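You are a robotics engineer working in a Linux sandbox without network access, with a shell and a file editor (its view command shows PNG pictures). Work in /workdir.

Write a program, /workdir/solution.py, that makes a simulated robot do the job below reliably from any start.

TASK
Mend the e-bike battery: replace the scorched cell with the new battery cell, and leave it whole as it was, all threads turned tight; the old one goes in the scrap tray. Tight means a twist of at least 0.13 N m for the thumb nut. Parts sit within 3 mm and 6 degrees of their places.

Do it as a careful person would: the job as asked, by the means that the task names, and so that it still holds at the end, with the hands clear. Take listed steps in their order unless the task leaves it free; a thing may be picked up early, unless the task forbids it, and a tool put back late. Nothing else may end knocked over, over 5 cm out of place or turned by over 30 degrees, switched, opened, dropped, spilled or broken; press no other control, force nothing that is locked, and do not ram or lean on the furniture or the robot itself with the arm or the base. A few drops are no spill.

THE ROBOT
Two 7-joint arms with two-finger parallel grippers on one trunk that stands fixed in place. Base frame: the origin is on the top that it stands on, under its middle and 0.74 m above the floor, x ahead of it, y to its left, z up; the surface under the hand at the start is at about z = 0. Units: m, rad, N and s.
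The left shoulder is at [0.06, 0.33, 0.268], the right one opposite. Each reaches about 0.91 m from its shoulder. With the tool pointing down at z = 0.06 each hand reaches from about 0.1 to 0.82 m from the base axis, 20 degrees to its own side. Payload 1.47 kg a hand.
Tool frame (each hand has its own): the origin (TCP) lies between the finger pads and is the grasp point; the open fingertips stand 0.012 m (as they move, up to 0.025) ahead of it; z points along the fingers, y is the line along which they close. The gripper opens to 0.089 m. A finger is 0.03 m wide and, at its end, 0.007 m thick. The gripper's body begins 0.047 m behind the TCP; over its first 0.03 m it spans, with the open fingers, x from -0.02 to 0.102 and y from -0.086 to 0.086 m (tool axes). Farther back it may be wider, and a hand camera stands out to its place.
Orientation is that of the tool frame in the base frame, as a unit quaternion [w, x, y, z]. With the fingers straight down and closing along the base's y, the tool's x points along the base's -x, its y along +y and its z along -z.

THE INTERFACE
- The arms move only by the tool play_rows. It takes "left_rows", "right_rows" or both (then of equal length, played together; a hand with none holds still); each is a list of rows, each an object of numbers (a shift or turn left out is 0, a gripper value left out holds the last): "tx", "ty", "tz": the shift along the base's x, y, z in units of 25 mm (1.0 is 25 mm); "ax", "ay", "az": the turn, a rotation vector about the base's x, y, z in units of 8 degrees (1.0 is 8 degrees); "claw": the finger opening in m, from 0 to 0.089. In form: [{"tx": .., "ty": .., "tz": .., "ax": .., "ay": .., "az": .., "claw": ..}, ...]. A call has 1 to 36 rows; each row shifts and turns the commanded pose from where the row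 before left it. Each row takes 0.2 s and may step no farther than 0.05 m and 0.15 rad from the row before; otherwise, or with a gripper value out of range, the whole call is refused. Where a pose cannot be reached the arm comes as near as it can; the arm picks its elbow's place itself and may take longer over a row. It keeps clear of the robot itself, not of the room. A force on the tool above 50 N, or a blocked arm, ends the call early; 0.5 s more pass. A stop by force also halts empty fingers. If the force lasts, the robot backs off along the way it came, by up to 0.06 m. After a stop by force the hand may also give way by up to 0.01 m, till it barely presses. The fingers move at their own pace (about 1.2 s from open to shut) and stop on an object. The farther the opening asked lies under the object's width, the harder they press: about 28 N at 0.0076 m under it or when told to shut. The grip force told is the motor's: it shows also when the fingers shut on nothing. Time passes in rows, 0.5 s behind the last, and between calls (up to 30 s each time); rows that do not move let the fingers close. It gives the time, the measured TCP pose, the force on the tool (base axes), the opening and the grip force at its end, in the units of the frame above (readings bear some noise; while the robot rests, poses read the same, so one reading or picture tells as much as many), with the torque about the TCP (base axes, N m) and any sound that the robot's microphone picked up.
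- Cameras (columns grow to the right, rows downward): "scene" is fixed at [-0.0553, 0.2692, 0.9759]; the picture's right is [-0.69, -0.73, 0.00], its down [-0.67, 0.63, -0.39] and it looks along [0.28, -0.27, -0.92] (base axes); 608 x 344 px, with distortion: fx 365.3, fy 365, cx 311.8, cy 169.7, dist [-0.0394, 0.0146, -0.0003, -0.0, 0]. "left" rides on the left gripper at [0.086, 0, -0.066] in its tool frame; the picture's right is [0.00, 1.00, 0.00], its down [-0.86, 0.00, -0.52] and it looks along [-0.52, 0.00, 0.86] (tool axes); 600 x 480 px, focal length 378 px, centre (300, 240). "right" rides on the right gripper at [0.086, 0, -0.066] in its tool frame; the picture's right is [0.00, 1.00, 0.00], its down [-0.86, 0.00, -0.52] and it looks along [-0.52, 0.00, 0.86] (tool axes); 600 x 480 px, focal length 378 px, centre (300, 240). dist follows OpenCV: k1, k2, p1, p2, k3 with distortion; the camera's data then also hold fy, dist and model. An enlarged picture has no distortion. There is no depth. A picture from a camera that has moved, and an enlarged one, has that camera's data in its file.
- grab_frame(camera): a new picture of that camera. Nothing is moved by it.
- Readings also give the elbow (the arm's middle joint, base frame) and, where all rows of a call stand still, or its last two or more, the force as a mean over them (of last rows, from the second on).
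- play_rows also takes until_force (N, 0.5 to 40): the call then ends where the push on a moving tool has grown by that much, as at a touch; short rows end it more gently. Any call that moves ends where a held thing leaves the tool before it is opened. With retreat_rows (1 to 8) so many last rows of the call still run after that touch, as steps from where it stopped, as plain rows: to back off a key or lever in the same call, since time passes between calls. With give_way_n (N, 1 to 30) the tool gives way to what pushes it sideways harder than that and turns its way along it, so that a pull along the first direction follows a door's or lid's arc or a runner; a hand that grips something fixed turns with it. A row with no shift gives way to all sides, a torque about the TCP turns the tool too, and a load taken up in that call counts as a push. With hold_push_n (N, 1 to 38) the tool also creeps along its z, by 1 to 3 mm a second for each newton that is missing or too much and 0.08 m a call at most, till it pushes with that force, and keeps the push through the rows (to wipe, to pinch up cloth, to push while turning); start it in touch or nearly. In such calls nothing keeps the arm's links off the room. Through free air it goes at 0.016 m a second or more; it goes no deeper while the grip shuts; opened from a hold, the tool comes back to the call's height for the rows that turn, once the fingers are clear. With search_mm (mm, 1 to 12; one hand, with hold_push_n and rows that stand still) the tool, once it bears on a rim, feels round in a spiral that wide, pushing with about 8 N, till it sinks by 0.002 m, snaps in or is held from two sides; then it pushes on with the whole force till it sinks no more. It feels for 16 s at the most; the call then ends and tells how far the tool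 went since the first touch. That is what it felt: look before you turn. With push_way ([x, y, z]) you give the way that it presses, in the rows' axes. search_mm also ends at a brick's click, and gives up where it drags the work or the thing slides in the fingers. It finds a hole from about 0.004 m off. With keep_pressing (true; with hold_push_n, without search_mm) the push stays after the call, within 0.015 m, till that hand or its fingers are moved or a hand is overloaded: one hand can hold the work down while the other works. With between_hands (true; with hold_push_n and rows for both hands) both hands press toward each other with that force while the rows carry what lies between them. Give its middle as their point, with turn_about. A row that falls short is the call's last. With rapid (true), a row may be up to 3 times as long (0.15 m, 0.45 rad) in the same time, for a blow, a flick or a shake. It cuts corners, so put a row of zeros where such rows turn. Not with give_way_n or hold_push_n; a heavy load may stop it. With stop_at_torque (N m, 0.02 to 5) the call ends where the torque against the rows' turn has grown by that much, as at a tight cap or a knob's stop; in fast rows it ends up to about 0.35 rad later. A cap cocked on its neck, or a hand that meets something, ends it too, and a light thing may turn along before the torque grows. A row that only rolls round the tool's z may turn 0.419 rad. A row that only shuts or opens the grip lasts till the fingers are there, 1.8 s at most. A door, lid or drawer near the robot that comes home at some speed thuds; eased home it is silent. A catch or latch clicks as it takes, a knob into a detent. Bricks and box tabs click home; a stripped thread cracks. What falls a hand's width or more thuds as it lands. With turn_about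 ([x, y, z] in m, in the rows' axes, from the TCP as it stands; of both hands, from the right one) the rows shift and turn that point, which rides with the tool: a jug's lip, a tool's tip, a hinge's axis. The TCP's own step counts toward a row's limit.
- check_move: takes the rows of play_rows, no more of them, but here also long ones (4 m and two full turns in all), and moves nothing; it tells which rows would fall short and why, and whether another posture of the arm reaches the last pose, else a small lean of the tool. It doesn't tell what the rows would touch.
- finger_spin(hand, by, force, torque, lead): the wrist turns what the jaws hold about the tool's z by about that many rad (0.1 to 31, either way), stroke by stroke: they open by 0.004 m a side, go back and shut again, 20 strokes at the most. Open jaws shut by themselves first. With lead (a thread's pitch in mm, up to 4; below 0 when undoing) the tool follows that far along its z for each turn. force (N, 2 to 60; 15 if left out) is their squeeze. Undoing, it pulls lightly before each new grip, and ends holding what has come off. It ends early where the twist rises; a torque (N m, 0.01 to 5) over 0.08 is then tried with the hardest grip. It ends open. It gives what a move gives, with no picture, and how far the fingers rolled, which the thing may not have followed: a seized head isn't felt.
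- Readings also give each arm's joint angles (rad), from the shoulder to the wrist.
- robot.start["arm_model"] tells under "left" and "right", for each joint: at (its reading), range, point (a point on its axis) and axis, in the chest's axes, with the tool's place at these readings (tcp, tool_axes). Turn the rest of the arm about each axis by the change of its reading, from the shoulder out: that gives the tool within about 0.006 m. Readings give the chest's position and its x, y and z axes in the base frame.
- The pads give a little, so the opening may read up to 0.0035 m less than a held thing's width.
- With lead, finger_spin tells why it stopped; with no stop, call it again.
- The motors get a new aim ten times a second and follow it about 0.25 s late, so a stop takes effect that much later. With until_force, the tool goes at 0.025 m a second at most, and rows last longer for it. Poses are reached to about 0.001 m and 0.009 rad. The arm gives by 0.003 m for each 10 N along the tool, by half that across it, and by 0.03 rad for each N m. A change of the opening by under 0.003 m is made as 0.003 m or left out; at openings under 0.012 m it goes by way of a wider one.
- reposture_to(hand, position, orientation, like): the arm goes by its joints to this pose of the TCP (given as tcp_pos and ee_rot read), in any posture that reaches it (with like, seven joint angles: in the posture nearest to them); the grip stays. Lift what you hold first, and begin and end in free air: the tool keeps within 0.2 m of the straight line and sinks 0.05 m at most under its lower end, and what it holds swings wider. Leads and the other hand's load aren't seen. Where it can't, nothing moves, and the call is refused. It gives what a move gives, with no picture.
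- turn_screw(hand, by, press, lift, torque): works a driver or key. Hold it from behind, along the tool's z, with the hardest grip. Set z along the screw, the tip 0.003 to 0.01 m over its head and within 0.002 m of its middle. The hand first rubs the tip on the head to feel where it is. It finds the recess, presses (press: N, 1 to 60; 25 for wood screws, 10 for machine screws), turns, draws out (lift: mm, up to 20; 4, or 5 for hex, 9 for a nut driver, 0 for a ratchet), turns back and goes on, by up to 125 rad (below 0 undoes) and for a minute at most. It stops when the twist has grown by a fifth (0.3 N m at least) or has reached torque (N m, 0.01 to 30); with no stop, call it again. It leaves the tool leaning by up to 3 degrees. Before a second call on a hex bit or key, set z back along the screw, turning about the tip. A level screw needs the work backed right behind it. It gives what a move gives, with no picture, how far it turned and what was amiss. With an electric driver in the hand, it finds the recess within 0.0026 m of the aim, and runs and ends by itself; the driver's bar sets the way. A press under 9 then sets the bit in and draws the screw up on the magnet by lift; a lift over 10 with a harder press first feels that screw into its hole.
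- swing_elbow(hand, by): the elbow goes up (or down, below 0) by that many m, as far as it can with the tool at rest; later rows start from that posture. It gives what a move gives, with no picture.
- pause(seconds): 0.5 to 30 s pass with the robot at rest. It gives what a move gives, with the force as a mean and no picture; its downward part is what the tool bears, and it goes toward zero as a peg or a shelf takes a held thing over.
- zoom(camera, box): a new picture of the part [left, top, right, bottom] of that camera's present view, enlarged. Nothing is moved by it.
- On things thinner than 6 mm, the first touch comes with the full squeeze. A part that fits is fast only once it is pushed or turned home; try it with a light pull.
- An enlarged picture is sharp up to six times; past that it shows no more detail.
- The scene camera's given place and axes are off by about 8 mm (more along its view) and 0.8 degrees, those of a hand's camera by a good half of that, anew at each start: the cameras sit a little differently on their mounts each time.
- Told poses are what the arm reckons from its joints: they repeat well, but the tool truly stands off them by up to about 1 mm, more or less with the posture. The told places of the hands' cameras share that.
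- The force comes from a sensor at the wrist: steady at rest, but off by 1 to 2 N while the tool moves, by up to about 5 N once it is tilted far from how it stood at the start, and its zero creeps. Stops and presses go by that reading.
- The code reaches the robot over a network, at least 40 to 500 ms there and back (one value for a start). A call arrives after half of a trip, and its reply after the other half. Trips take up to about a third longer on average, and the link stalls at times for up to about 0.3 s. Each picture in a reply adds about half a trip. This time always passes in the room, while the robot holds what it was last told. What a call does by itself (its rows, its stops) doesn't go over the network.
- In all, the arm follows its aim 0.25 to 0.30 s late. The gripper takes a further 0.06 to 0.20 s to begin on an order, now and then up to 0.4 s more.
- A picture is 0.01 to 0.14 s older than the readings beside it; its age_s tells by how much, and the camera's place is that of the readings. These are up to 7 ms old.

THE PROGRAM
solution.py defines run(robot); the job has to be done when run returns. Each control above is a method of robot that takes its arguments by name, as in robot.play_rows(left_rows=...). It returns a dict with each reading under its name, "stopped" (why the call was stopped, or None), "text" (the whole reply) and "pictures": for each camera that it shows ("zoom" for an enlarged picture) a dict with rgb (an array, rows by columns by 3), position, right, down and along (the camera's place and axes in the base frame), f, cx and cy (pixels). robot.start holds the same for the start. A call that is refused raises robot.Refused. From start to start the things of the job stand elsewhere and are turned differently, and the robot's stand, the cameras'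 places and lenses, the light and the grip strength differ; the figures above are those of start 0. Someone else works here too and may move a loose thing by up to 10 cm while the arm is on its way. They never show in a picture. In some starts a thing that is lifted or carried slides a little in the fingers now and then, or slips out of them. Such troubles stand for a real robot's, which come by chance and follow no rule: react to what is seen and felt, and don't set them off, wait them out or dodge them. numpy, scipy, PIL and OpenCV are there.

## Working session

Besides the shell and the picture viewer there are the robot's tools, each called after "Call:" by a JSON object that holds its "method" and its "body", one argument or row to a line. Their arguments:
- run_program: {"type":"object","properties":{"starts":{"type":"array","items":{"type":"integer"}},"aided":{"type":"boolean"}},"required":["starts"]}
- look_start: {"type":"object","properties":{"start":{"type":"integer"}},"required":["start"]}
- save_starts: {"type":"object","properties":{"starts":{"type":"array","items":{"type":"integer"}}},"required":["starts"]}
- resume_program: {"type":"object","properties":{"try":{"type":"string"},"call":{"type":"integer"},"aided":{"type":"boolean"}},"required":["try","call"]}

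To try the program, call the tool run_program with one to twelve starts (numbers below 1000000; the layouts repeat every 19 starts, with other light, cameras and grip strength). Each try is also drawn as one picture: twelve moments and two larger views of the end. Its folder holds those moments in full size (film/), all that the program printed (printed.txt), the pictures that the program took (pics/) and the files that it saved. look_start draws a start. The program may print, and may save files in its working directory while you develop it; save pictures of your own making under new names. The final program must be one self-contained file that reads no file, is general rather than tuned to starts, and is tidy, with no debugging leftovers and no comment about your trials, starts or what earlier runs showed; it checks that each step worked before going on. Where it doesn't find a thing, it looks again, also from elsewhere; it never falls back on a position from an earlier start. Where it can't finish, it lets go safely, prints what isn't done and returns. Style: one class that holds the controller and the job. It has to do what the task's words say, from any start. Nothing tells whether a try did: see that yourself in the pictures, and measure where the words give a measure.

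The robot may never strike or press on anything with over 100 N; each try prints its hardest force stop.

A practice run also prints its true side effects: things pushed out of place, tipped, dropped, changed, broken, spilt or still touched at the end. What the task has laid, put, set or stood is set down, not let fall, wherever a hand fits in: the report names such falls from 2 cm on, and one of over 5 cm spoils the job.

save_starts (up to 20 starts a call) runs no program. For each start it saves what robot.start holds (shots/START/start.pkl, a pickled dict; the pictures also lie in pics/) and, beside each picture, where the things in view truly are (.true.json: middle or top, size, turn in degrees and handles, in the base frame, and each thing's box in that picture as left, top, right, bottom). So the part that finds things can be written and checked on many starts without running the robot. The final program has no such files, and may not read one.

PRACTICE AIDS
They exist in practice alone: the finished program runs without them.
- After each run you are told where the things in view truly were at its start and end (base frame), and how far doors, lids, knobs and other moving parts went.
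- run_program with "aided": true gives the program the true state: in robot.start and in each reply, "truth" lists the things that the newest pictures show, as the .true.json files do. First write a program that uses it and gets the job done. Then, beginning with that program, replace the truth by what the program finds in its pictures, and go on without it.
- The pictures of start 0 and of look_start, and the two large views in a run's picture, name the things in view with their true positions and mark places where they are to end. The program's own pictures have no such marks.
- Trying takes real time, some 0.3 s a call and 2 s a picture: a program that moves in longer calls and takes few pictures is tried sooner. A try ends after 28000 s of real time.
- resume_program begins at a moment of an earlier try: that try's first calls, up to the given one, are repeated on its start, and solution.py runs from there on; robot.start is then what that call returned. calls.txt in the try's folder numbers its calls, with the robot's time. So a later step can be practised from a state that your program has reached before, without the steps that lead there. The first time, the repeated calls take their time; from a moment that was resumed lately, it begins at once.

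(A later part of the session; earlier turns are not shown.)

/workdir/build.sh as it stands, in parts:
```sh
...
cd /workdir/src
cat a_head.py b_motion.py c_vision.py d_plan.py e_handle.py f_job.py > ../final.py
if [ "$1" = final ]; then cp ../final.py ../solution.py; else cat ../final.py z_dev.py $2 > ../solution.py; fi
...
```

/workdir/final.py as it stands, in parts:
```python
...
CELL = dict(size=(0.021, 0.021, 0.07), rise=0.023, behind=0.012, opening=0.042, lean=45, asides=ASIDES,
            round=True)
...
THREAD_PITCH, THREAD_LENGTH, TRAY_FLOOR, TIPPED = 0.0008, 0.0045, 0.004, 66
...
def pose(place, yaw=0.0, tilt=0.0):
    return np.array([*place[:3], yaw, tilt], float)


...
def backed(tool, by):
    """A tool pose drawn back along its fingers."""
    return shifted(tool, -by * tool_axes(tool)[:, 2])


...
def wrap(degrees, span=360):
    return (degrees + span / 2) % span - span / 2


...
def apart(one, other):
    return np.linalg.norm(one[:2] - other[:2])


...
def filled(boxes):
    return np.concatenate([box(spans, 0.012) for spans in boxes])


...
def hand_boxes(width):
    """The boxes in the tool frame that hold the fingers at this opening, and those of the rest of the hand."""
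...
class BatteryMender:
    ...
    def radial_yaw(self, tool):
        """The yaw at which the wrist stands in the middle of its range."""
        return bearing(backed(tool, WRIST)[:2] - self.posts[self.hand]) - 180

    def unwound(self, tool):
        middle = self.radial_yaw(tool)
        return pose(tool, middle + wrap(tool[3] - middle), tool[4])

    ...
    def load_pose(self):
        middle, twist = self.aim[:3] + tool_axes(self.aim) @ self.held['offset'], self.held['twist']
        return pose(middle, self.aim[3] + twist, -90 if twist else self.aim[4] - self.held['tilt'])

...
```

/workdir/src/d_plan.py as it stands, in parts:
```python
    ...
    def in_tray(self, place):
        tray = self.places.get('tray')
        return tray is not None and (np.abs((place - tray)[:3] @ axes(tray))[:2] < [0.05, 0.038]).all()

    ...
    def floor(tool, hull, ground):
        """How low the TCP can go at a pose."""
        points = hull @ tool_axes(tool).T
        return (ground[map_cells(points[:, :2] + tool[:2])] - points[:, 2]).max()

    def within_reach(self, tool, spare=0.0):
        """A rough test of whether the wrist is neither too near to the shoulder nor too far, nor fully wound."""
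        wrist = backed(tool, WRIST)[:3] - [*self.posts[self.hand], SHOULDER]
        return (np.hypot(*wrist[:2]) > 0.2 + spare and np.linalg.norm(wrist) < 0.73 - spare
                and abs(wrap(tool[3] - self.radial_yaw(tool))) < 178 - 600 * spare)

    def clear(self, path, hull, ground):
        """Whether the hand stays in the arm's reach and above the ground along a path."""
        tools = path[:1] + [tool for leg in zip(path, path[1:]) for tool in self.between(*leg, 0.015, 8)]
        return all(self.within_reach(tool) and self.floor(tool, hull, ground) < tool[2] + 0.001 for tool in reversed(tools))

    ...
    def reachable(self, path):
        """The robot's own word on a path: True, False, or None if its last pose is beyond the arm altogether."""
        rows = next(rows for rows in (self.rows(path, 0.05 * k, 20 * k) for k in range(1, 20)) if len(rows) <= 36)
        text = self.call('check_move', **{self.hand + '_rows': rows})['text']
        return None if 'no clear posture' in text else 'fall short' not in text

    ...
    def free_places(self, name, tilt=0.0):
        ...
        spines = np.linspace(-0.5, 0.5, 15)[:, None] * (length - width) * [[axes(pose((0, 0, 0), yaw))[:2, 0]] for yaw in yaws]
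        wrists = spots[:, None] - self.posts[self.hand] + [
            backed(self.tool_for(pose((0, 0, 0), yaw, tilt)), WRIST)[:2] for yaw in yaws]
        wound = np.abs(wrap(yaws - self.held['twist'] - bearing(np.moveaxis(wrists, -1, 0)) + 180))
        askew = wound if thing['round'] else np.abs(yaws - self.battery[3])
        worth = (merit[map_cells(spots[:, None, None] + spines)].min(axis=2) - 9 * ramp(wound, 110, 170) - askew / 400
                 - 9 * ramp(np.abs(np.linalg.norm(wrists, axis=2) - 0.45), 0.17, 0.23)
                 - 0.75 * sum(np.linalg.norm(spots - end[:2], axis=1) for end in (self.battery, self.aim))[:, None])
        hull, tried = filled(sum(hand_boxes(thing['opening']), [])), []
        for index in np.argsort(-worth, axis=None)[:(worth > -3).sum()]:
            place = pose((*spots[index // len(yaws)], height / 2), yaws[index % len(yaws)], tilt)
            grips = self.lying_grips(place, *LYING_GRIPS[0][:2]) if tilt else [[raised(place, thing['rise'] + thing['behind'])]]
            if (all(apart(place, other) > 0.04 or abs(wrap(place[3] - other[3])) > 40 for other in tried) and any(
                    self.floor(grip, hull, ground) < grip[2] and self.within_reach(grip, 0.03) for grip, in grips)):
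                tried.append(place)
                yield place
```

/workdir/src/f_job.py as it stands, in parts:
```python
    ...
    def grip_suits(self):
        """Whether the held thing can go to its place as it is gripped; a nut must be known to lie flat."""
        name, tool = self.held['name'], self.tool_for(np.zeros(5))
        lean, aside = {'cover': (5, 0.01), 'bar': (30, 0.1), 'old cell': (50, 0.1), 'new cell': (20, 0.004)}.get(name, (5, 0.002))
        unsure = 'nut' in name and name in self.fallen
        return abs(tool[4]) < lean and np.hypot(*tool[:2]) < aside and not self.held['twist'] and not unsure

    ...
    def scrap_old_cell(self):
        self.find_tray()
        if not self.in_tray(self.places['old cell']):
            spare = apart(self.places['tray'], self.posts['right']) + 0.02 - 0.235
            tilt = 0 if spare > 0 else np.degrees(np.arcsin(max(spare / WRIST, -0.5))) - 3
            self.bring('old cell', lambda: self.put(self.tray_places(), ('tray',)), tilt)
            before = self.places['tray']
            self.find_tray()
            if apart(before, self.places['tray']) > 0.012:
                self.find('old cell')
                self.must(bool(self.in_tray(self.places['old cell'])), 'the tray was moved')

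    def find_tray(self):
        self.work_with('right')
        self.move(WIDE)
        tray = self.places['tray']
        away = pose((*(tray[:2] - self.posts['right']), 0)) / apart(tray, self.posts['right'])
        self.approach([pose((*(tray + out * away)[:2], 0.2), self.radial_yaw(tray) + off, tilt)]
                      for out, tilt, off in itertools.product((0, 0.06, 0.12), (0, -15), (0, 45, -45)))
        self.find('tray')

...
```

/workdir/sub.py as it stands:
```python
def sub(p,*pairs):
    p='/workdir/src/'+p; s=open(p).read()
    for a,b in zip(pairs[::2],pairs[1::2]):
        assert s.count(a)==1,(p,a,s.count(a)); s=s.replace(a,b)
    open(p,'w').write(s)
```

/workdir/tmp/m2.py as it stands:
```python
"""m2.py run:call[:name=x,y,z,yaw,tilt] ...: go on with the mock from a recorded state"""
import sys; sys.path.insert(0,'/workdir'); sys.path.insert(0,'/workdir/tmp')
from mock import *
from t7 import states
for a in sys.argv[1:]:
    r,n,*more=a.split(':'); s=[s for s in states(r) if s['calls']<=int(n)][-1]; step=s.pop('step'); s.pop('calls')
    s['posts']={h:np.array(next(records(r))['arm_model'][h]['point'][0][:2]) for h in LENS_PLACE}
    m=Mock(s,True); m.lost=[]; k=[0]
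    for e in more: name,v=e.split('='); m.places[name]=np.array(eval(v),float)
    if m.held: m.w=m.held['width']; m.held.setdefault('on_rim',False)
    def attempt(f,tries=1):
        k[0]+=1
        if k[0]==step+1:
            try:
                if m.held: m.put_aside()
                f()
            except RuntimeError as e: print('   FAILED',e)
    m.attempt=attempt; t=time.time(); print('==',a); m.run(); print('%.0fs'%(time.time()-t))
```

```bash
cd /workdir && cat > tmp/e15.py <<'EOF'
from sub import sub
sub('d_plan.py', '''        hull, tried = filled(sum(hand_boxes(thing['opening']), [])), []
''', '''        hull, tried = filled(sum(hand_boxes(thing['opening']), [])), [self.load_pose()] if tilt else []

        def can_be_taken(grip):
            work = [self.unwound(backed(grip, 0.08)), self.unwound(grip)]
            return (all(self.within_reach(tool, 0.03) for tool in work) and self.clear(work, hull, ground)
                    and (not tilt or self.reachable(work)))

''', '''            if (all(apart(place, other) > 0.04 or abs(wrap(place[3] - other[3])) > 40 for other in tried) and any(
                    self.floor(grip, hull, ground) < grip[2] and self.within_reach(grip, 0.03) for grip, in grips)):
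                tried.append(place)
                yield place
''', '''            if all(apart(place, other) > 0.04 or abs(wrap(place[3] - other[3])) > 40 for other in tried) and any(
                    can_be_taken(grip) for grip, in grips):
                tried.append(place)
                yield place
''')
sub('f_job.py', "'old cell': (50, 0.1)", "'old cell': (180, 0.1)",
'''        if not self.in_tray(self.places['old cell']):
''', '''        fell, self.fallen = 'old cell' in self.fallen, self.fallen - {'old cell'}
        if fell or not self.in_tray(self.places['old cell']):
''',
'''        tray = self.places['tray']
        away = (tray[:2] - self.posts['right']) / apart(tray, self.posts['right'])
        for out, off in itertools.product((0, 0.012, 0.022), sorted(range(-180, 180, 30), key=abs)):
            yield pose((*(tray[:2] + out * away), TRAY_FLOOR + CELL['size'][2] / 2), self.radial_yaw(tray) + off)
''', '''        """Places in the tray for the held cell: upright, or lying if that is how it was taken."""
        tray, lean, (width, _, length) = self.places['tray'], self.held['tilt'], CELL['size']
        if abs(lean) > 58:
            return [pose((*tray[:2], TRAY_FLOOR + width / 2), tray[3] + flip, -90 * np.sign(lean)) for flip in (0, 180)]
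        away = (tray[:2] - self.posts['right']) / apart(tray, self.posts['right'])
        return [pose((*(tray[:2] + out * away), TRAY_FLOOR + length / 2), self.radial_yaw(tray) + off)
                for out in (0, 0.012, 0.022) for off in sorted(range(-180, 180, 30), key=abs)]
''')
EOF
PYTHONPATH=. python tmp/e15.py && ./build.sh && python tmp/m2.py 042_start210:440 '042_start212:206:second nut=.5,-.3,.006,0,0' '042_start220:344:new cell=.282,.028,.0105,-154,-90' | grep -v mended; cat tmp/q5.sh; ls tmp/*.py | tr '\n' ' '
```

```text
1431 final.py
== 042_start210:440
take old cell r [0.54, -0.481, 0.03, -180.402, 0.0]
    put old cell [0.57, -0.393, 0.03, -120.06, 0.0]
take old cell r [0.57, -0.393, 0.034, -120.06, -35.0]
    put old cell [0.167, -0.199, 0.059, -62.352, 55.0]
3s
== 042_start212:206:second nut=.5,-.3,.006,0,0
take old cell r [0.394, 0.02, 0.026, -269.63, -15.0]
    put old cell [0.383, -0.34, 0.026, -179.994, -15.0]
take old cell r [0.37, -0.32, 0.033, -269.994, 45.0]
    put old cell [0.338, -0.154, 0.059, -91.174, -45.0]
1s
== 042_start220:344:new cell=.282,.028,.0105,-154,-90
take new cell r [0.282, 0.028, 0.033, 26.0, 15.0]
    put new cell [0.52, -0.35, 0.033, -165.007, 15.0]
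take new cell r [0.501, -0.355, 0.034, -345.007, -35.0]
    put new cell [0.525, -0.351, 0.034, -105.007, -35.0]
take new cell r [0.525, -0.351, 0.034, -105.007, -35.0]
    put new cell [0.515, -0.361, 0.034, -105.007, -35.0]
take new cell r [0.515, -0.361, 0.034, -105.007, -35.0]
    put new cell [0.55, -0.36, 0.034, -90.007, -35.0]
   FAILED the new cell cannot be brought to its place
10s
cd /workdir
(python tmp/q5.py a 0 1 2 3 4 5 > tmp/m1.txt 2>&1 &  python tmp/q5.py b 6 7 8 9 10 12 > tmp/m2.txt 2>&1; wait); cat tmp/m1.txt tmp/m2.txt | sed 's/the new cell//g' | cut -c1-250; python -c "
import cv2,numpy as np
cv2.imwrite('tmp/a.png',np.vstack([cv2.imread('tmp/a.png'),cv2.imread('tmp/b.png')]))"
tmp/b1.py tmp/c1.py tmp/e1.py tmp/e10.py tmp/e11.py tmp/e12.py tmp/e13.py tmp/e14.py tmp/e15.py tmp/e2.py tmp/e3.py tmp/e4.py tmp/e5.py tmp/e6.py tmp/e7.py tmp/e8.py tmp/e9.py tmp/ed.py tmp/f1.py tmp/f2.py tmp/f3.py tmp/f4.py tmp/f5.py tmp/k1.py tmp/m2.py tmp/p1.py tmp/q1.py tmp/q2.py tmp/q3.py tmp/q4.py tmp/q5.py tmp/q6.py tmp/q7.py tmp/q8.py tmp/st.py tmp/t7.py tmp/t8.py tmp/v1.py tmp/v2.py tmp/v3.py tmp/v4.py tmp/v5.py tmp/v6.py tmp/x.py tmp/x1.py tmp/x2.py 
```

```bash
cd /workdir; ls; wc -l src/*.py; cat src/a_head.py src/b_motion.py
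```

```text
__pycache__
build.sh
dev0.py
dev025.py
dev1.py
devsol.py
explib.py
final.py
geo.py
lg.sh
log.txt
mock.py
mont.py
pics
rep.py
res.py
runs
shots
showp.py
showq.py
sm.sh
solution.py
src
src_023
src_025
src_032
src_042
start0
sub.py
t1.py
t2.py
t3.py
t4.py
t5.py
t6.py
tmp
topv.py
  161 src/a_head.py
  202 src/b_motion.py
  240 src/c_vision.py
  366 src/d_plan.py
  313 src/e_handle.py
  149 src/f_job.py
  118 src/z_dev.py
 1549 total
"""Mend the e-bike battery: swap its scorched cell for the new one and close it up again.

A pose is an array [x, y, z, yaw, tilt] in metres and degrees. For a thing it gives its middle; tilt 0
is upright. For a hand it gives the TCP; tilt 0 is fingers down, with the camera looking toward yaw,
and a tilt above 0 swings the fingers to the camera's side.
"""
import contextlib
import functools
import itertools

import cv2
import numpy as np
from scipy import ndimage
from scipy.optimize import least_squares
from scipy.spatial.transform import Rotation

# The things: size, colour, grip point over the middle, TCP behind the grip point, finger opening, and how far
# a grip may lean and lie aside of the middle.
ASIDES = (0, 0.005, 0.009, 0.012)
CELL = dict(size=(0.021, 0.021, 0.07), rise=0.023, behind=0.012, opening=0.042, lean=45, asides=ASIDES,
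            round=True)
NUT = dict(size=(0.02, 0.02, 0.012), colour='brass', rise=0.0, behind=0.0215, opening=0.04, lean=30, asides=ASIDES,
           round=True)
STUD = dict(size=(0.01, 0.01, 0.098), round=True)
THINGS = {
    'cover': dict(size=(0.313, 0.056, 0.092), colour='grey', rise=0.024, behind=0.0, opening=0.089, lean=15,
                  asides=(0, 0.04, 0.08), round=False),
    'bar': dict(size=(0.293, 0.024, 0.0085), colour='orange', rise=0.0, behind=0.0232, opening=0.045, lean=15,
                asides=(0, 0.04, 0.08, 0.12), round=False),
    'first nut': NUT, 'second nut': NUT,
    'new cell': dict(CELL, colour='green'), 'old cell': dict(CELL, colour='brown'),
    'tray': dict(size=(0.11, 0.085, 0.026), colour='red', round=False),
    'base': dict(size=(0.35, 0.056, 0.024), round=False),
    'row': dict(size=(0.24, 0.022, 0.078), round=False),
    'first stud': STUD, 'second stud': STUD,
}
# The battery: where its parts sit (along its axis, height of their middle) and its small measures.
SEATS = {'cover': (0.0, 0.06), 'bar': (0.0, 0.0823), 'first nut': (0.137, 0.093), 'second nut': (-0.137, 0.093)}
FIXTURES = {'base': (0.0, 0.012), 'row': (0.0, 0.039), 'first stud': (0.137, 0.049), 'second stud': (-0.137, 0.049)}
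CELL_SITES, CELL_HEIGHT, RED_END = (np.arange(10) - 4.5) * 0.024, 0.043, 0.014
PLATES, PLATE_SIZE = (np.arange(5) - 2) * 0.048, (0.036, 0.0105, 0.0)
THREAD_PITCH, THREAD_LENGTH, TRAY_FLOOR, TIPPED = 0.0008, 0.0045, 0.004, 66
# The hand camera in the tool frame, and the points of an open finger that bound it in the picture.
LENS_PLACE = {'left': (0.0864, 0.0, -0.0669), 'right': (0.0864, 0.0, -0.0663)}
LENS_AXES = np.array([[0.0, -0.85605, -0.5169], [1.0, 0.0, 0.0], [0.0, -0.5169, 0.85605]])
PAD_EDGE, FINGER_END = np.array([-0.0189, 0.0444, 0.007]), np.array([0.0146, 0.051, 0.012])
# The map of the table, the height above which the hands move freely, and where they look from.
MAP_CORNER, MAP_STEP, MAP_SHAPE = np.array([-0.2, -0.75]), 0.005, (200, 320)
TRAVEL_HEIGHT, CLUTTER_TOP, SAFE_HEIGHT, WALL = 0.14, 0.29, 0.36, 1.0
NODE, YAWS = 4, np.arange(-495, 136, 15)
WRIST, SHOULDER, POST, TURN, WIDE, GIVE = 0.27, 0.268, 0.04, 7.0, 0.089, 0.0005
LOOKOUTS = {
    'left': ((0.38, 0.33, 0), (0.27, 0.1, 0), (0.42, 0.2, 25), (0.41, 0.35, 50), (0.27, 0.45, 10)),
    'right': ((0.38, -0.3, 0), (0.41, -0.36, 50), (0.42, -0.15, 45), (0.4, 0.05, 25), (0.3, 0.17, 25),
              (0.22, 0.02, 0), (0.27, -0.12, 0)),
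}
MORE_LOOKOUTS = {
    'left': ((0.15, 0.06, 0), (0.35, 0.05, 50), (0.3, 0.44, 50), (0.33, 0.22, 0), (0.42, 0.42, 0)),
    'right': ((0.1, -0.07, 45), (0.17, 0.08, 45), (0.32, 0.08, 50), (0.42, -0.2, 0), (0.4, -0.42, 15)),
}
# Grips on a lying cell: those that can stand it up, others across it, and those by its ends. Each kind gives the
# hand's turns from the cell's yaw with its tilts, the grip points in the cell's frame, and the finger opening.
LYING_GRIPS = (
    (((180, 45), (180, 60), (0, -35)), ((0, 0, 0.02),), 0.032),
    ([(turn, tilt) for tilt in (0, 15, -15, 30, 45) for turn in (0, 180)], [(0, 0, z) for z in (0.02, 0, -0.02)], 0.032),
    ([(turn, tilt) for tilt in (0, 15, -15, 30, 45) for turn in (90, -90)], [(0, y, 0) for y in (0, 0.013, -0.013)], WIDE),
)


def pose(place, yaw=0.0, tilt=0.0):
    return np.array([*place[:3], yaw, tilt], float)


def shifted(start, by=(0, 0, 0), yaw=0.0):
    return start + pose(by, yaw)


def raised(start, by):
    return shifted(start, (0, 0, by))


def axes(of):
    """A thing's axes, as columns."""
    yaw, tilt = np.radians(of[3:5])
    return cv2.Rodrigues(np.array([0, 0, yaw]))[0] @ cv2.Rodrigues(np.array([0, tilt, 0]))[0]


def tool_axes(of):
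    return axes(of) * [-1, 1, -1]


def backed(tool, by):
    """A tool pose drawn back along its fingers."""
    return shifted(tool, -by * tool_axes(tool)[:, 2])


def placed(points, at):
    return points @ axes(at).T + at[:3]


def wrap(degrees, span=360):
    return (degrees + span / 2) % span - span / 2


def bearing(vector):
    return np.degrees(np.arctan2(vector[1], vector[0]))


def apart(one, other):
    return np.linalg.norm(one[:2] - other[:2])


def ramp(value, zero, one):
    return np.clip((value - zero) / (one - zero), 0, 1)


def map_cells(points):
    cells = ((points - MAP_CORNER) / MAP_STEP).round().astype(int).clip(0, np.subtract(MAP_SHAPE, 1))
    return cells[..., 0], cells[..., 1]


def node_at(tool):
    return (np.abs(YAWS - tool[3]).argmin(), *np.array(map_cells(tool[:2] + NODE * MAP_STEP / 2)) // NODE)


def box(spans, spacing=1.0):
    """Points that fill a box given by its three (from, to) spans; by default only its corners."""
    ticks = [np.linspace(low, high, int(np.ceil(abs(high - low) / spacing)) + 1) for low, high in spans]
    return np.array(list(itertools.product(*ticks)))


def block(size, spacing=1.0):
    return box([(-side / 2, side / 2) for side in size], spacing)


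def filled(boxes):
    return np.concatenate([box(spans, 0.012) for spans in boxes])


def fingertip(width):
    """How far the fingertips stand ahead of the TCP at an opening."""
    return 0.025 - 0.013 * (max(width - 0.02, 0) / 0.069) ** 2


def finger_depth(width, tilt):
    """How far the lowest corner of a finger lies under the TCP."""
    return fingertip(width) * np.cos(np.radians(tilt)) + 0.015 * np.sin(np.radians(abs(tilt)))


def hand_boxes(width):
    """The boxes in the tool frame that hold the fingers at this opening, and those of the rest of the hand."""
    tip, half = fingertip(width), width / 2
    links = ((0.009, tip - 0.02, tip), (0.016, tip - 0.045, tip - 0.02), (0.028, tip - 0.065, tip - 0.045),
             (0.047, -0.1, tip - 0.065))
    fingers = [((-0.017, 0.017), (side * half, side * (half + thick)), (back, front))
               for side in (-1, 1) for thick, back, front in links]
    body = [((-0.028, 0.028), (-0.054, 0.054), (-0.13, -0.047)), ((0.028, 0.105), (-0.02, 0.02), (-0.1, -0.047)),
            ((-0.057, -0.028), (-0.02, 0.02), (-0.13, -0.085)), ((-0.045, 0.045), (-0.045, 0.045), (-0.25, -0.13))]
    return fingers, body


class BatteryMender:
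    """Controller and job. One hand works at a time; a step that goes wrong raises RuntimeError."""

    def __init__(self, robot):
        self.robot = robot
        self.reading = robot.start
        self.posts = {hand: np.array(robot.start['arm_model'][hand]['point'][0][:2]) for hand in LENS_PLACE}
        self.hand = self.aim = self.aim_axes = self.held = None
        self.lens_error = {hand: np.zeros(6) for hand in LENS_PLACE}
        self.table_tone = {}
        self.grid = MAP_CORNER + MAP_STEP * np.moveaxis(np.indices(MAP_SHAPE), 0, -1)
        self.heights = np.full(MAP_SHAPE, CLUTTER_TOP, np.float32)
        self.places, self.seats, self.lost, self.fallen, self.spent = {}, {}, [], set(), []
        self.battery = self.site = None

    # ---- Moving the working hand ----

    def call(self, control, **arguments):
        try:
            reply = getattr(self.robot, control)(**arguments)
        except self.robot.Refused as refusal:
            raise RuntimeError(f'{control} was refused: {refusal}') from None
        if 'left_tcp_pos' in reply:
            self.reading = reply
        return reply

    def sensed(self, what):
        return np.array(self.reading[f'{self.hand}_{what}'])

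    def radial_yaw(self, tool):
        """The yaw at which the wrist stands in the middle of its range."""
        return bearing(backed(tool, WRIST)[:2] - self.posts[self.hand]) - 180

    def unwound(self, tool):
        middle = self.radial_yaw(tool)
        return pose(tool, middle + wrap(tool[3] - middle), tool[4])

    def as_pose(self, place, matrix):
        yaw = bearing(matrix[:, 1]) - 90
        fingers = matrix[:, 2] @ tool_axes(pose(place, yaw))
        tool = pose(place, yaw, np.degrees(np.arctan2(fingers[0], fingers[2])))
        if self.aim is None:
            return self.unwound(tool)
        return pose(place, self.aim[3] + wrap(yaw - self.aim[3]), tool[4])

    def follow(self, view=None):
        """Take the measured pose, from the readings or more finely from a view, as the commanded one."""
        if view:
            place, matrix = view['tcp'], view['tool']
        else:
            place, matrix = self.sensed('tcp_pos'), Rotation.from_quat(np.roll(self.sensed('ee_rot'), -1)).as_matrix()
        self.aim, self.aim_axes = self.as_pose(place, matrix), matrix

    @staticmethod
    def between(start, goal, step, turn):
        span = goal - start
        count = int(np.ceil(max(1, np.linalg.norm(span[:3]) / step - 0.1, np.linalg.norm(span[3:]) / turn - 0.02)))
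        return [start + span * (k + 1) / count for k in range(count)]

    def rows(self, path, step, turn):
        """Rows through the poses of a path; a plain number in it is a finger opening, None a short rest."""
        rows, here, here_axes = [], self.aim, self.aim_axes
        for goal in path:
            if not isinstance(goal, np.ndarray):
                rows.append({} if goal is None else {'claw': goal})
                continue
            for there in self.between(here, goal, step, turn):
                there_axes = tool_axes(there)
                spin = np.degrees(Rotation.from_matrix(there_axes @ here_axes.T).as_rotvec())
                values = np.r_[(there - here)[:3] / 0.025, spin / 8].round(5).tolist()
                rows.append(dict(zip(('tx', 'ty', 'tz', 'ax', 'ay', 'az'), values)))
                here, here_axes = there, there_axes
        return rows

    def pace(self):
        return 0.025 if self.held else 0.04

    def move(self, *path, step=None, turn=TURN, slack=0.012, **guard):
        """Follow a path and check the outcome. Tells whether it ran to its end, which a guard may prevent."""
        rows = self.rows(path, step or self.pace(), turn)
        for goal in path:
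            if isinstance(goal, np.ndarray):
                self.aim, self.aim_axes = goal, tool_axes(goal)
        for first in range(0, len(rows), 36):
            reply = self.call('play_rows', **{self.hand + '_rows': rows[first:first + 36]}, **guard)
            stopped, cut_short = reply['stopped'], 'out of reach' in reply['text']
            if stopped or cut_short:
                break
        if not stopped and self.lag() > 0.004:
            self.call('pause', seconds=0.5)
        short = self.lag() > slack
        if stopped or cut_short or self.lag() > 0.004 and np.linalg.norm(self.sensed('force')) < 7:
            self.follow()
        self.check_load()
        if stopped and not guard:
            raise RuntimeError(f'the {self.hand} hand was stopped on its way')
        if short and not stopped:
            raise RuntimeError(f'the {self.hand} arm fell short')
        return not stopped

    def lag(self):
        return np.linalg.norm(self.sensed('tcp_pos') - self.aim[:3])

    def touch_down(self, goal, force=3.0):
        """Sink toward a pose till the hand feels a touch. Tells how far above the pose it came to rest."""
        self.move(raised(goal, -0.018), step=0.004, until_force=force)
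        return self.aim[2] - goal[2]

    def feel_for_hole(self):
        """Feel round till the held part sinks into its seat, then stop leaning on it."""
        self.move(*[None] * 3, slack=1, hold_push_n=8, search_mm=5, push_way=[0, 0, -1])
        self.follow()
        relaxed, self.aim = self.aim, shifted(self.aim, -GIVE * self.sensed('force') * (not self.reading['stopped']))
        self.move(relaxed)

    def check_load(self):
        if self.held and self.sensed('grip_width') < self.held['width'] - 0.006:
            name, self.places[self.held['name']] = self.held['name'], self.load_pose()
            self.held = None
            self.lost.append(name)
            self.fallen.add(name)
            raise RuntimeError(f'the {name} slipped out of the fingers')

    def load_pose(self):
        middle, twist = self.aim[:3] + tool_axes(self.aim) @ self.held['offset'], self.held['twist']
        return pose(middle, self.aim[3] + twist, -90 if twist else self.aim[4] - self.held['tilt'])

    def tool_for(self, place):
        """The tool pose that brings the held thing to a place."""
        tool = pose(place, place[3] - self.held['twist'], place[4] + self.held['tilt'])
        return shifted(tool, -tool_axes(tool) @ self.held['offset'])

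    def solved(self, joints, tool):
        """The joint angles that bring the hand to a pose near by with the least change, as the arm does it."""
        model = self.robot.start['arm_model'][self.hand]
        for _ in range(2):
            turn, shift, links = np.eye(3), np.array([0, 0, SHOULDER]), []
            for point, axis, angle in zip(model['point'], model['axis'], joints - model['at']):
                point, axis = turn @ point + shift, turn @ axis
                step = cv2.Rodrigues(axis * angle)[0]
                turn, shift = step @ turn, step @ (shift - point) + point
                links.append((point, axis))
            points, spindles = np.moveaxis(np.array(links), 1, 0)
            place, spin = turn @ model['tcp'] + shift, tool_axes(tool) @ model['tool_axes'] @ turn.T
            jacobian = np.hstack([np.cross(spindles, place - points), spindles]).T
            joints = joints + np.linalg.pinv(jacobian, 0.01) @ np.r_[tool[:3] - place, cv2.Rodrigues(spin)[0].ravel()]
        return joints

    def reposture(self, tool, joints):
        self.call('reposture_to', hand=self.hand, position=tool[:3].tolist(), like=list(map(float, joints)),
                  orientation=np.roll(Rotation.from_matrix(tool_axes(tool)).as_quat(), 1).tolist())
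        self.aim, self.aim_axes = tool, tool_axes(tool)

    def ease_elbow(self, path):
        """Swing the elbow beforehand if it would drift far to one side along a path. Tells whether it was swung."""
        tools = [tool for leg in zip([self.aim, *path], path) for tool in self.between(*leg, 0.05, 20)]

        def sway(joints):
            return max(abs(later[2]) for later in itertools.accumulate(tools, self.solved, initial=joints))

        joints, best = self.sensed('joint angles'), []
        least = sway(joints) - 0.3
        for side in (-1, 1) if least > 0.6 else ():
            steps = [joints]
            while len(steps) < 7:
                steps.append(self.solved(steps[-1] + 0.6 * side * np.eye(7)[2], self.aim))
                worst = sway(steps[-1]) + 0.04 * len(steps)
                if worst < least:
                    best, least = steps[1:], worst
        with contextlib.suppress(RuntimeError):
            for joints in best:
                self.reposture(self.aim, joints)
        self.check_load()
        return bool(best)

    def stand_ready(self):
        """Lift the hand clear and bring the arm into its plain posture, elbow up."""
        ready = pose((*(self.posts[self.hand] + [0.32, 0]), SAFE_HEIGHT), -180)
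        if self.aim[2] < CLUTTER_TOP:
            self.approach([[ready]])
        if self.aim[2] < SAFE_HEIGHT - 0.01:
            self.move(raised(self.aim, SAFE_HEIGHT - self.aim[2]), slack=0.1)
        self.reposture(raised(ready, 0.02), [0, -0.5, 0, 2.1, 0, 1.5, 0])

    def get_set(self, opening):
        """Before taking a thing: undo any swing of the elbow, and open the fingers."""
        if abs(self.sensed('joint angles')[2]) > 1.0:
            self.stand_ready()
        self.move(opening)

    def work_with(self, hand):
        """Change hands. The left arm rests high, with the bulge of its shoulder turned away from the battery."""
        if hand == self.hand:
            return
        if self.hand:
            self.stand_ready()
        if self.hand == 'left':
            self.reposture(pose((*(self.posts['left'] + [0.348, 0.127]), 0.56), -160), [1.75, -0.1, -2.1, 0.9, 0, 2.25, 0])
        self.hand, self.aim = hand, None
        self.follow()
        self.stand_ready()
```

```bash
cd /workdir; cat src/c_vision.py
```

```text
    # ---- Seeing ----

    def snapshot(self, hand, picture):
        """A picture with the tool's pose, and with its colours told relative to those of the blue table."""
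        told = Rotation.from_matrix(np.stack([picture[key] for key in ('right', 'down', 'along')], 1)).as_matrix()
        tool = told @ LENS_AXES.T
        light = np.log(cv2.GaussianBlur(picture['rgb'].astype(np.float32), (0, 0), 0.9) + 4)
        tone = np.dstack([light[..., 0] - light[..., 1], light[..., 2] - light[..., 1], light.mean(axis=2)])
        some = tone[::4, ::4].reshape(-1, 3)
        some = some[some[:, 2] > 3.5]
        if hand not in self.table_tone:
            blueness = some[:, 1] - some[:, 0]
            self.table_tone[hand] = np.median(some[blueness > np.percentile(blueness, 95) - 0.1], axis=0)
        for _ in range(3):
            alike = np.linalg.norm(some[:, :2] - self.table_tone[hand][:2], axis=1) < 0.08
            if alike.mean() > 0.03:
                self.table_tone[hand] = np.median(some[alike], axis=0)
        return dict(hand=hand, rgb=picture['rgb'], tone=tone - self.table_tone[hand], tool=tool,
                    tcp=picture['position'] - tool @ LENS_PLACE[hand], width=self.reading[hand + '_grip_width'],
                    f=picture['f'], centre=np.array([picture['cx'], picture['cy']]) - 0.5)

    def lens(self, hand, error=None):
        """The camera's true place and axes in the tool frame."""
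        error = self.lens_error[hand] if error is None else error
        return LENS_PLACE[hand] + LENS_AXES @ error[:3], LENS_AXES @ Rotation.from_rotvec(error[3:]).as_matrix()

    def calibrate(self, views):
        """Find how a camera sits on its mount from where the open fingertips show in its pictures."""
        hand, top = views[0]['hand'], 260
        grey = np.percentile([view['rgb'][top:].max(axis=2) for view in views], 70, axis=0).astype(np.float32)
        dark = cv2.resize(grey, None, fx=4, fy=4) < 0.62 * np.median(grey[:40])
        labels = ndimage.label(ndimage.binary_opening(dark, iterations=6))[0]
        marks = []
        for side, column in ((-1, 80), (1, 520)):
            rows, columns = np.nonzero(labels == labels[4 * 170, 4 * column])
            end = np.sort(rows)[30]
            inner = side * np.sort(side * columns[rows < end + 400])[30]
            marks.append(np.array([inner + 0.5, end + 0.5]) / 4 + [-0.5, top - 0.5])

        def misfit(error):
            origin, lens_axes = self.lens(hand, error)
            view = dict(views[0], origin=origin, axes=lens_axes)
            shown = [np.diag(self.project(view, np.array([PAD_EDGE, FINGER_END]) * [1, side, 1])) for side in (-1, 1)]
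            return np.r_[np.ravel(np.subtract(shown, marks)) / 0.5, error[:3] / 0.003, error[3:] / 0.005]

        error = least_squares(misfit, np.zeros(6), x_scale=0.001).x
        if np.linalg.norm(error[:3]) < 0.02:
            self.lens_error[hand] = error

    def develop(self, view):
        """Give a snapshot the camera's true pose and the mask of what the fingers leave free, and map it."""
        origin, lens_axes = self.lens(view['hand'])
        view.update(origin=view['tcp'] + view['tool'] @ origin, axes=view['tool'] @ lens_axes, masks={})
        free = np.ones(view['rgb'].shape[:2], np.uint8)
        for spans in hand_boxes(view['width'] - 0.001)[0]:
            pixels = self.project(view, box(spans) @ view['tool'].T + view['tcp'])
            cv2.fillConvexPoly(free, cv2.convexHull(pixels.clip(-5000, 5000).astype(np.int32)), 0)
        view['free'] = free.astype(np.float32)
        self.carve(view)
        return view

    def grab(self):
        return self.snapshot(self.hand, self.call('grab_frame', camera=self.hand)['pictures'][self.hand])

    def look(self):
        """Take a picture with the hand in free air, which also tells finely where the hand stands."""
        view = self.develop(self.grab())
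        self.follow(view)
        return view

    @staticmethod
    def project(view, points):
        local = (points - view['origin']) @ view['axes']
        return local[..., :2] / np.maximum(local[..., 2:], 1e-4) * view['f'] + view['centre']

    @staticmethod
    def sample(image, pixels):
        return ndimage.map_coordinates(image, [pixels[..., 1], pixels[..., 0]], order=1)

    def mask(self, view, colour):
        """How surely each pixel has a colour, from 0 to 1. A plus joins colours."""
        if '+' in colour:
            return np.minimum(1, sum(self.mask(view, part) for part in colour.split('+')))
        if colour not in view['masks']:
            red, blue, light = np.moveaxis(view['tone'], -1, 0)
            off_table = ramp(np.hypot(red, blue), 0.09, 0.16)
            hue, depth = np.degrees(np.arctan2(blue + 0.17, red - 0.22)), np.hypot(blue + 0.17, red - 0.22)

            def tinted(middle, spread, least):
                return ramp(np.abs(wrap(hue - middle)), spread + 4, spread - 4) * ramp(depth, least - 0.1, least + 0.1)

            view['masks'][colour] = (view['free'] * {
                'table': lambda: (1 - off_table) * ramp(light, -1.5, -1.3),
                'grey': lambda: off_table * ramp(depth, 0.2, 0.14) * ramp(blue, -0.23, -0.2) * ramp(light, -1.7, -1.5),
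                'green': lambda: tinted(-165, 35, 0.4),
                'red': lambda: tinted(0, 25, 0.33),
                'orange': lambda: tinted(-46, 18, 0.4),
                'brass': lambda: np.maximum(tinted(-78, 24, 0.2), off_table * ramp(light, 0.45, 0.65)),
                'wood': lambda: tinted(-48, 20, 0.3) * ramp(light, -1.4, -1.2),
                'brown': lambda: tinted(-45, 35, 0.17) * ramp(light, 0.0, -0.2),
            }[colour]()).astype(np.float32)
        return view['masks'][colour]

    def carve(self, view):
        """Lower the height map to the rays along which the view sees bare table, or the flat wooden block."""
        for colour, level, holes in (('table', 0, 1), ('wood', 0.03, 25)):
            bare = cv2.morphologyEx((self.mask(view, colour) > 0.5).astype(np.uint8), cv2.MORPH_OPEN, np.ones((3, 3)))
            _, labels, patches, _ = cv2.connectedComponentsWithStats(bare)
            bare = (bare * (patches[labels, cv2.CC_STAT_AREA] > 2500)).astype(np.float32)
            bare = cv2.erode(cv2.dilate(bare, np.ones((holes, holes))), np.ones((holes + 6, holes + 6)))
            for z in np.arange(level, CLUTTER_TOP, 0.01):
                higher = (self.heights > z + 0.005) & (self.heights < WALL)
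                pixels = self.project(view, np.c_[self.grid[higher], np.full(higher.sum(), z)])
                self.heights[higher] = np.where(self.sample(bare, pixels) > 0.9, z, self.heights[higher])

    def candidates(self, name, views, near, radius):
        """Places within a radius, at the height and tilt of near, where the views show a thing's colours."""
        thing, step = THINGS[name], 0.004
        points = block(np.maximum(np.subtract(thing['size'], 0.008), 0), step)
        colours = np.where(('cell' in name) & (points[:, 2] > thing['size'][2] / 2 - RED_END), 'red', thing['colour'])
        points = placed(points, pose((0, 0, near[2]), 0, near[4]))
        layers = np.linspace(points[:, 2].min(), points[:, 2].max(), 1 + 2 * (np.ptp(points[:, 2]) > 0.03))
        layer = np.abs(points[:, 2:] - layers).argmin(axis=1)
        rim = int(np.abs(points[:, :2]).max() / step) + 8
        count = int(radius / step) + rim
        grid = near[:2] + step * (np.moveaxis(np.indices((2 * count + 1,) * 2), 0, -1) - count)
        parts = []
        for index, colour in sorted(set(zip(layer, colours))):
            inside = points[(layer == index) & (colours == colour)]
            level = np.dstack([grid, np.full(grid.shape[:2], inside[:, 2].mean())])
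            hits, misses = (sum(self.sample(self.mask(view, shade), self.project(view, level)) for view in views)
                            for shade in (colour, 'table'))
            parts.append((inside, ((hits - 2 * misses) / (hits + 2 * misses + 0.3)).astype(np.float32)))
        yaws = [0] if thing['round'] and not near[4] else range(0, 360 if near[4] else 180, 4)
        scores = np.zeros((len(yaws), *grid.shape[:2]))
        for score, yaw in zip(scores, yaws):
            for inside, evidence in parts:
                body = np.zeros((2 * rim + 1,) * 2, np.float32)
                body[tuple((placed(inside, pose((0, 0, 0), yaw))[:, :2] / step + rim).round().astype(int).T)] = 1
                ring = cv2.dilate(body, np.ones((11, 11))) - cv2.dilate(body, np.ones((5, 5)))
                score += (cv2.filter2D(evidence, -1, body / body.sum())
                          - cv2.filter2D(np.maximum(evidence, 0), -1, 0.7 * ring / ring.sum())) / len(parts)
        best = np.where(np.linalg.norm(grid - near[:2], axis=2) <= radius, scores.max(axis=0), -1)
        for _ in range(5):
            peak = np.unravel_index(best.argmax(), best.shape)
            if best[peak] < 0.12:
                return
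            yaw = yaws[scores[:, peak[0], peak[1]].argmax()]
            yield pose((*grid[peak], near[2]), near[3] + wrap(yaw - near[3], 360 if near[4] else 180), near[4])
            best[np.linalg.norm(grid - grid[peak], axis=2) < max(0.03, thing['size'][0] / 3)] = -1

    @staticmethod
    def outlines(name):
        """The convex pieces that show a thing's pose: their corners, and 1 if its colour is inside, else -1."""
        size = THINGS[name]['size']
        if THINGS[name]['round']:
            turns = np.linspace(0, 2 * np.pi, 20, endpoint=False)
            ends = (0.6, 1) if 'nut' in name else (-1, 1)
            return [(np.array([[np.cos(a), np.sin(a), end] for a in turns for end in ends]) * size / 2, 1)]
        plates = [(block(PLATE_SIZE) + [x, 0, size[2] / 2], -1) for x in PLATES if name == 'bar']
        return [(block(size), 1)] + plates

    def edges(self, view, name, at, reach):
        """Points of a thing's outline in view, with the normals there and where along them the edge is seen."""
        colour = THINGS[name]['colour'] + '+red' * ('cell' in name and not self.in_tray(at))
        half = np.divide(THINGS[name]['size'], 2)
        nearest = placed(np.clip((view['origin'] - at[:3]) @ axes(at), -half, half), at)
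        towards = Rotation.align_vectors([nearest - view['origin']], [[0, 0, 1]])[0].as_matrix()
        found = []
        for corners, sign in self.outlines(name):
            flat = self.project(dict(view, axes=towards), placed(corners, at)).astype(np.float32)
            loop = corners[cv2.convexHull(flat, clockwise=False, returnPoints=False)[:, 0]]
            for start, end in zip(loop, np.roll(loop, -1, axis=0)):
                count = int(np.linalg.norm(end - start) / 0.002) + 1
                found += [(start + (end - start) * (k + 0.5) / count, (end - start) * sign) for k in range(count)]
        points, runs = np.moveaxis(np.array(found), 1, 0)
        pixels = self.project(view, placed(points, at))
        tangents = self.project(view, placed(points + 1e-3 * runs, at)) - pixels
        normals = tangents[:, ::-1] * [1, -1] / (np.linalg.norm(tangents, axis=1)[:, None] + 1e-12)
        probes = pixels[:, None] + normals[:, None] * np.arange(-reach, reach + 1)[:, None]
        shown = self.sample(view['free'], probes).min(axis=1) > 0.99
        profile = self.sample(self.mask(view, colour), probes[shown])
        sharp = (profile[:, :2].max(axis=1) > 0.7) & (profile[:, -2:].min(axis=1) < 0.3)
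        offsets = np.where(sharp, profile.sum(axis=1) - reach - 0.5, np.nan)
        return points[shown], normals[shown], pixels[shown] + normals[shown] * offsets[:, None]

    def fit(self, name, views, at, in_hand=False, aloft=False, with_ends=False):
        """Fit a thing's outline to the views. Gives its pose and the share of the outline that they bear out."""
        x, y, z, yaw, tilt = np.diag([1, 1, 1, 300, 300])
        ways = [pose(axes(at)[:, 0])] if in_hand else [x, y] + [yaw] * bool(at[4] or not THINGS[name]['round'])
        if in_hand or aloft:
            ways += [z, tilt]
        for reach in (12, 8, 5, 4):
            edges = [self.edges(view, name, at, reach) for view in views]

            def misfit(change):
                return np.concatenate([
                    ((self.project(view, placed(points, at + change @ ways)) - seen) * normals).sum(axis=1)
                    for view, (points, normals, seen) in zip(views, edges)])

            change = least_squares(lambda change: np.r_[np.nan_to_num(misfit(change)), change / 0.01],
                                   np.zeros(len(ways)), loss='soft_l1', x_scale=0.001).x
            borne = np.abs(misfit(change)) < 2.5
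            at = at + change @ ways
        shares = [borne.sum() / max(len(borne), 12)]
        if with_ends:
            ends = np.abs(np.concatenate([points[:, 0] for points, _, _ in edges])) > THINGS[name]['size'][0] / 2 - 1e-4
            shares.append(1.5 * borne[ends].sum() / max(ends.sum(), 6))
        return at, min(shares)

    def likeliest(self, name, views, places):
        """Of some poses of a thing, the one whose outline the views bear out best."""
        def support(place):
            seen = np.concatenate([self.edges(view, name, place, 9)[2][:, 0] for view in views])
            return np.isfinite(seen).sum() - 5 * np.isnan(seen).sum()

        return max(places, key=support)

    def sag(self, view, at):
        """How far the top of the held cover lies under a pose, going by how wide it looks row by row."""
        _, width, height = THINGS['cover']['size']
        grey, depths = ndimage.median_filter(self.mask(view, 'grey')[:220], (1, 9)) > 0.5, []
        for row in range(0, 220, 5):
            left, right = 300 - np.argmin(grey[row, 300::-1]), 300 + np.argmin(grey[row, 300:])
            if left < 280 and right > 320:
                ray = view['axes'] @ np.r_[[(left + right) / 2, row] - view['centre'], view['f']]
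                depths.append(at[2] + height / 2 - view['origin'][2] - ray[2] * width / (right - left))
        return np.median(depths) if len(depths) > 10 else 0.0

    def sunk(self, view, at):
        """How far along its axis a cell lies under a pose, going by where its red end begins. None if unseen."""
        spine, heights = axes(at)[:, 2], np.arange(-0.012, 0.05, 0.0005)
        side = np.cross(spine, np.cross(view['origin'] - at[:3], spine))
        if np.linalg.norm(side) < 0.4 * np.linalg.norm(view['origin'] - at[:3]):
            return None
        line = at[:3] + side / np.linalg.norm(side) * CELL['size'][0] / 2 + heights[:, None] * spine
        red = self.sample(self.mask(view, 'red'), self.project(view, line)) > 0.5
        starts = [k for k in range(8, len(red) - 12) if red[k:k + 12].all() and not red[k - 8:k].any()]
        return CELL['size'][2] / 2 - RED_END - heights[starts[0]] if starts else None
```

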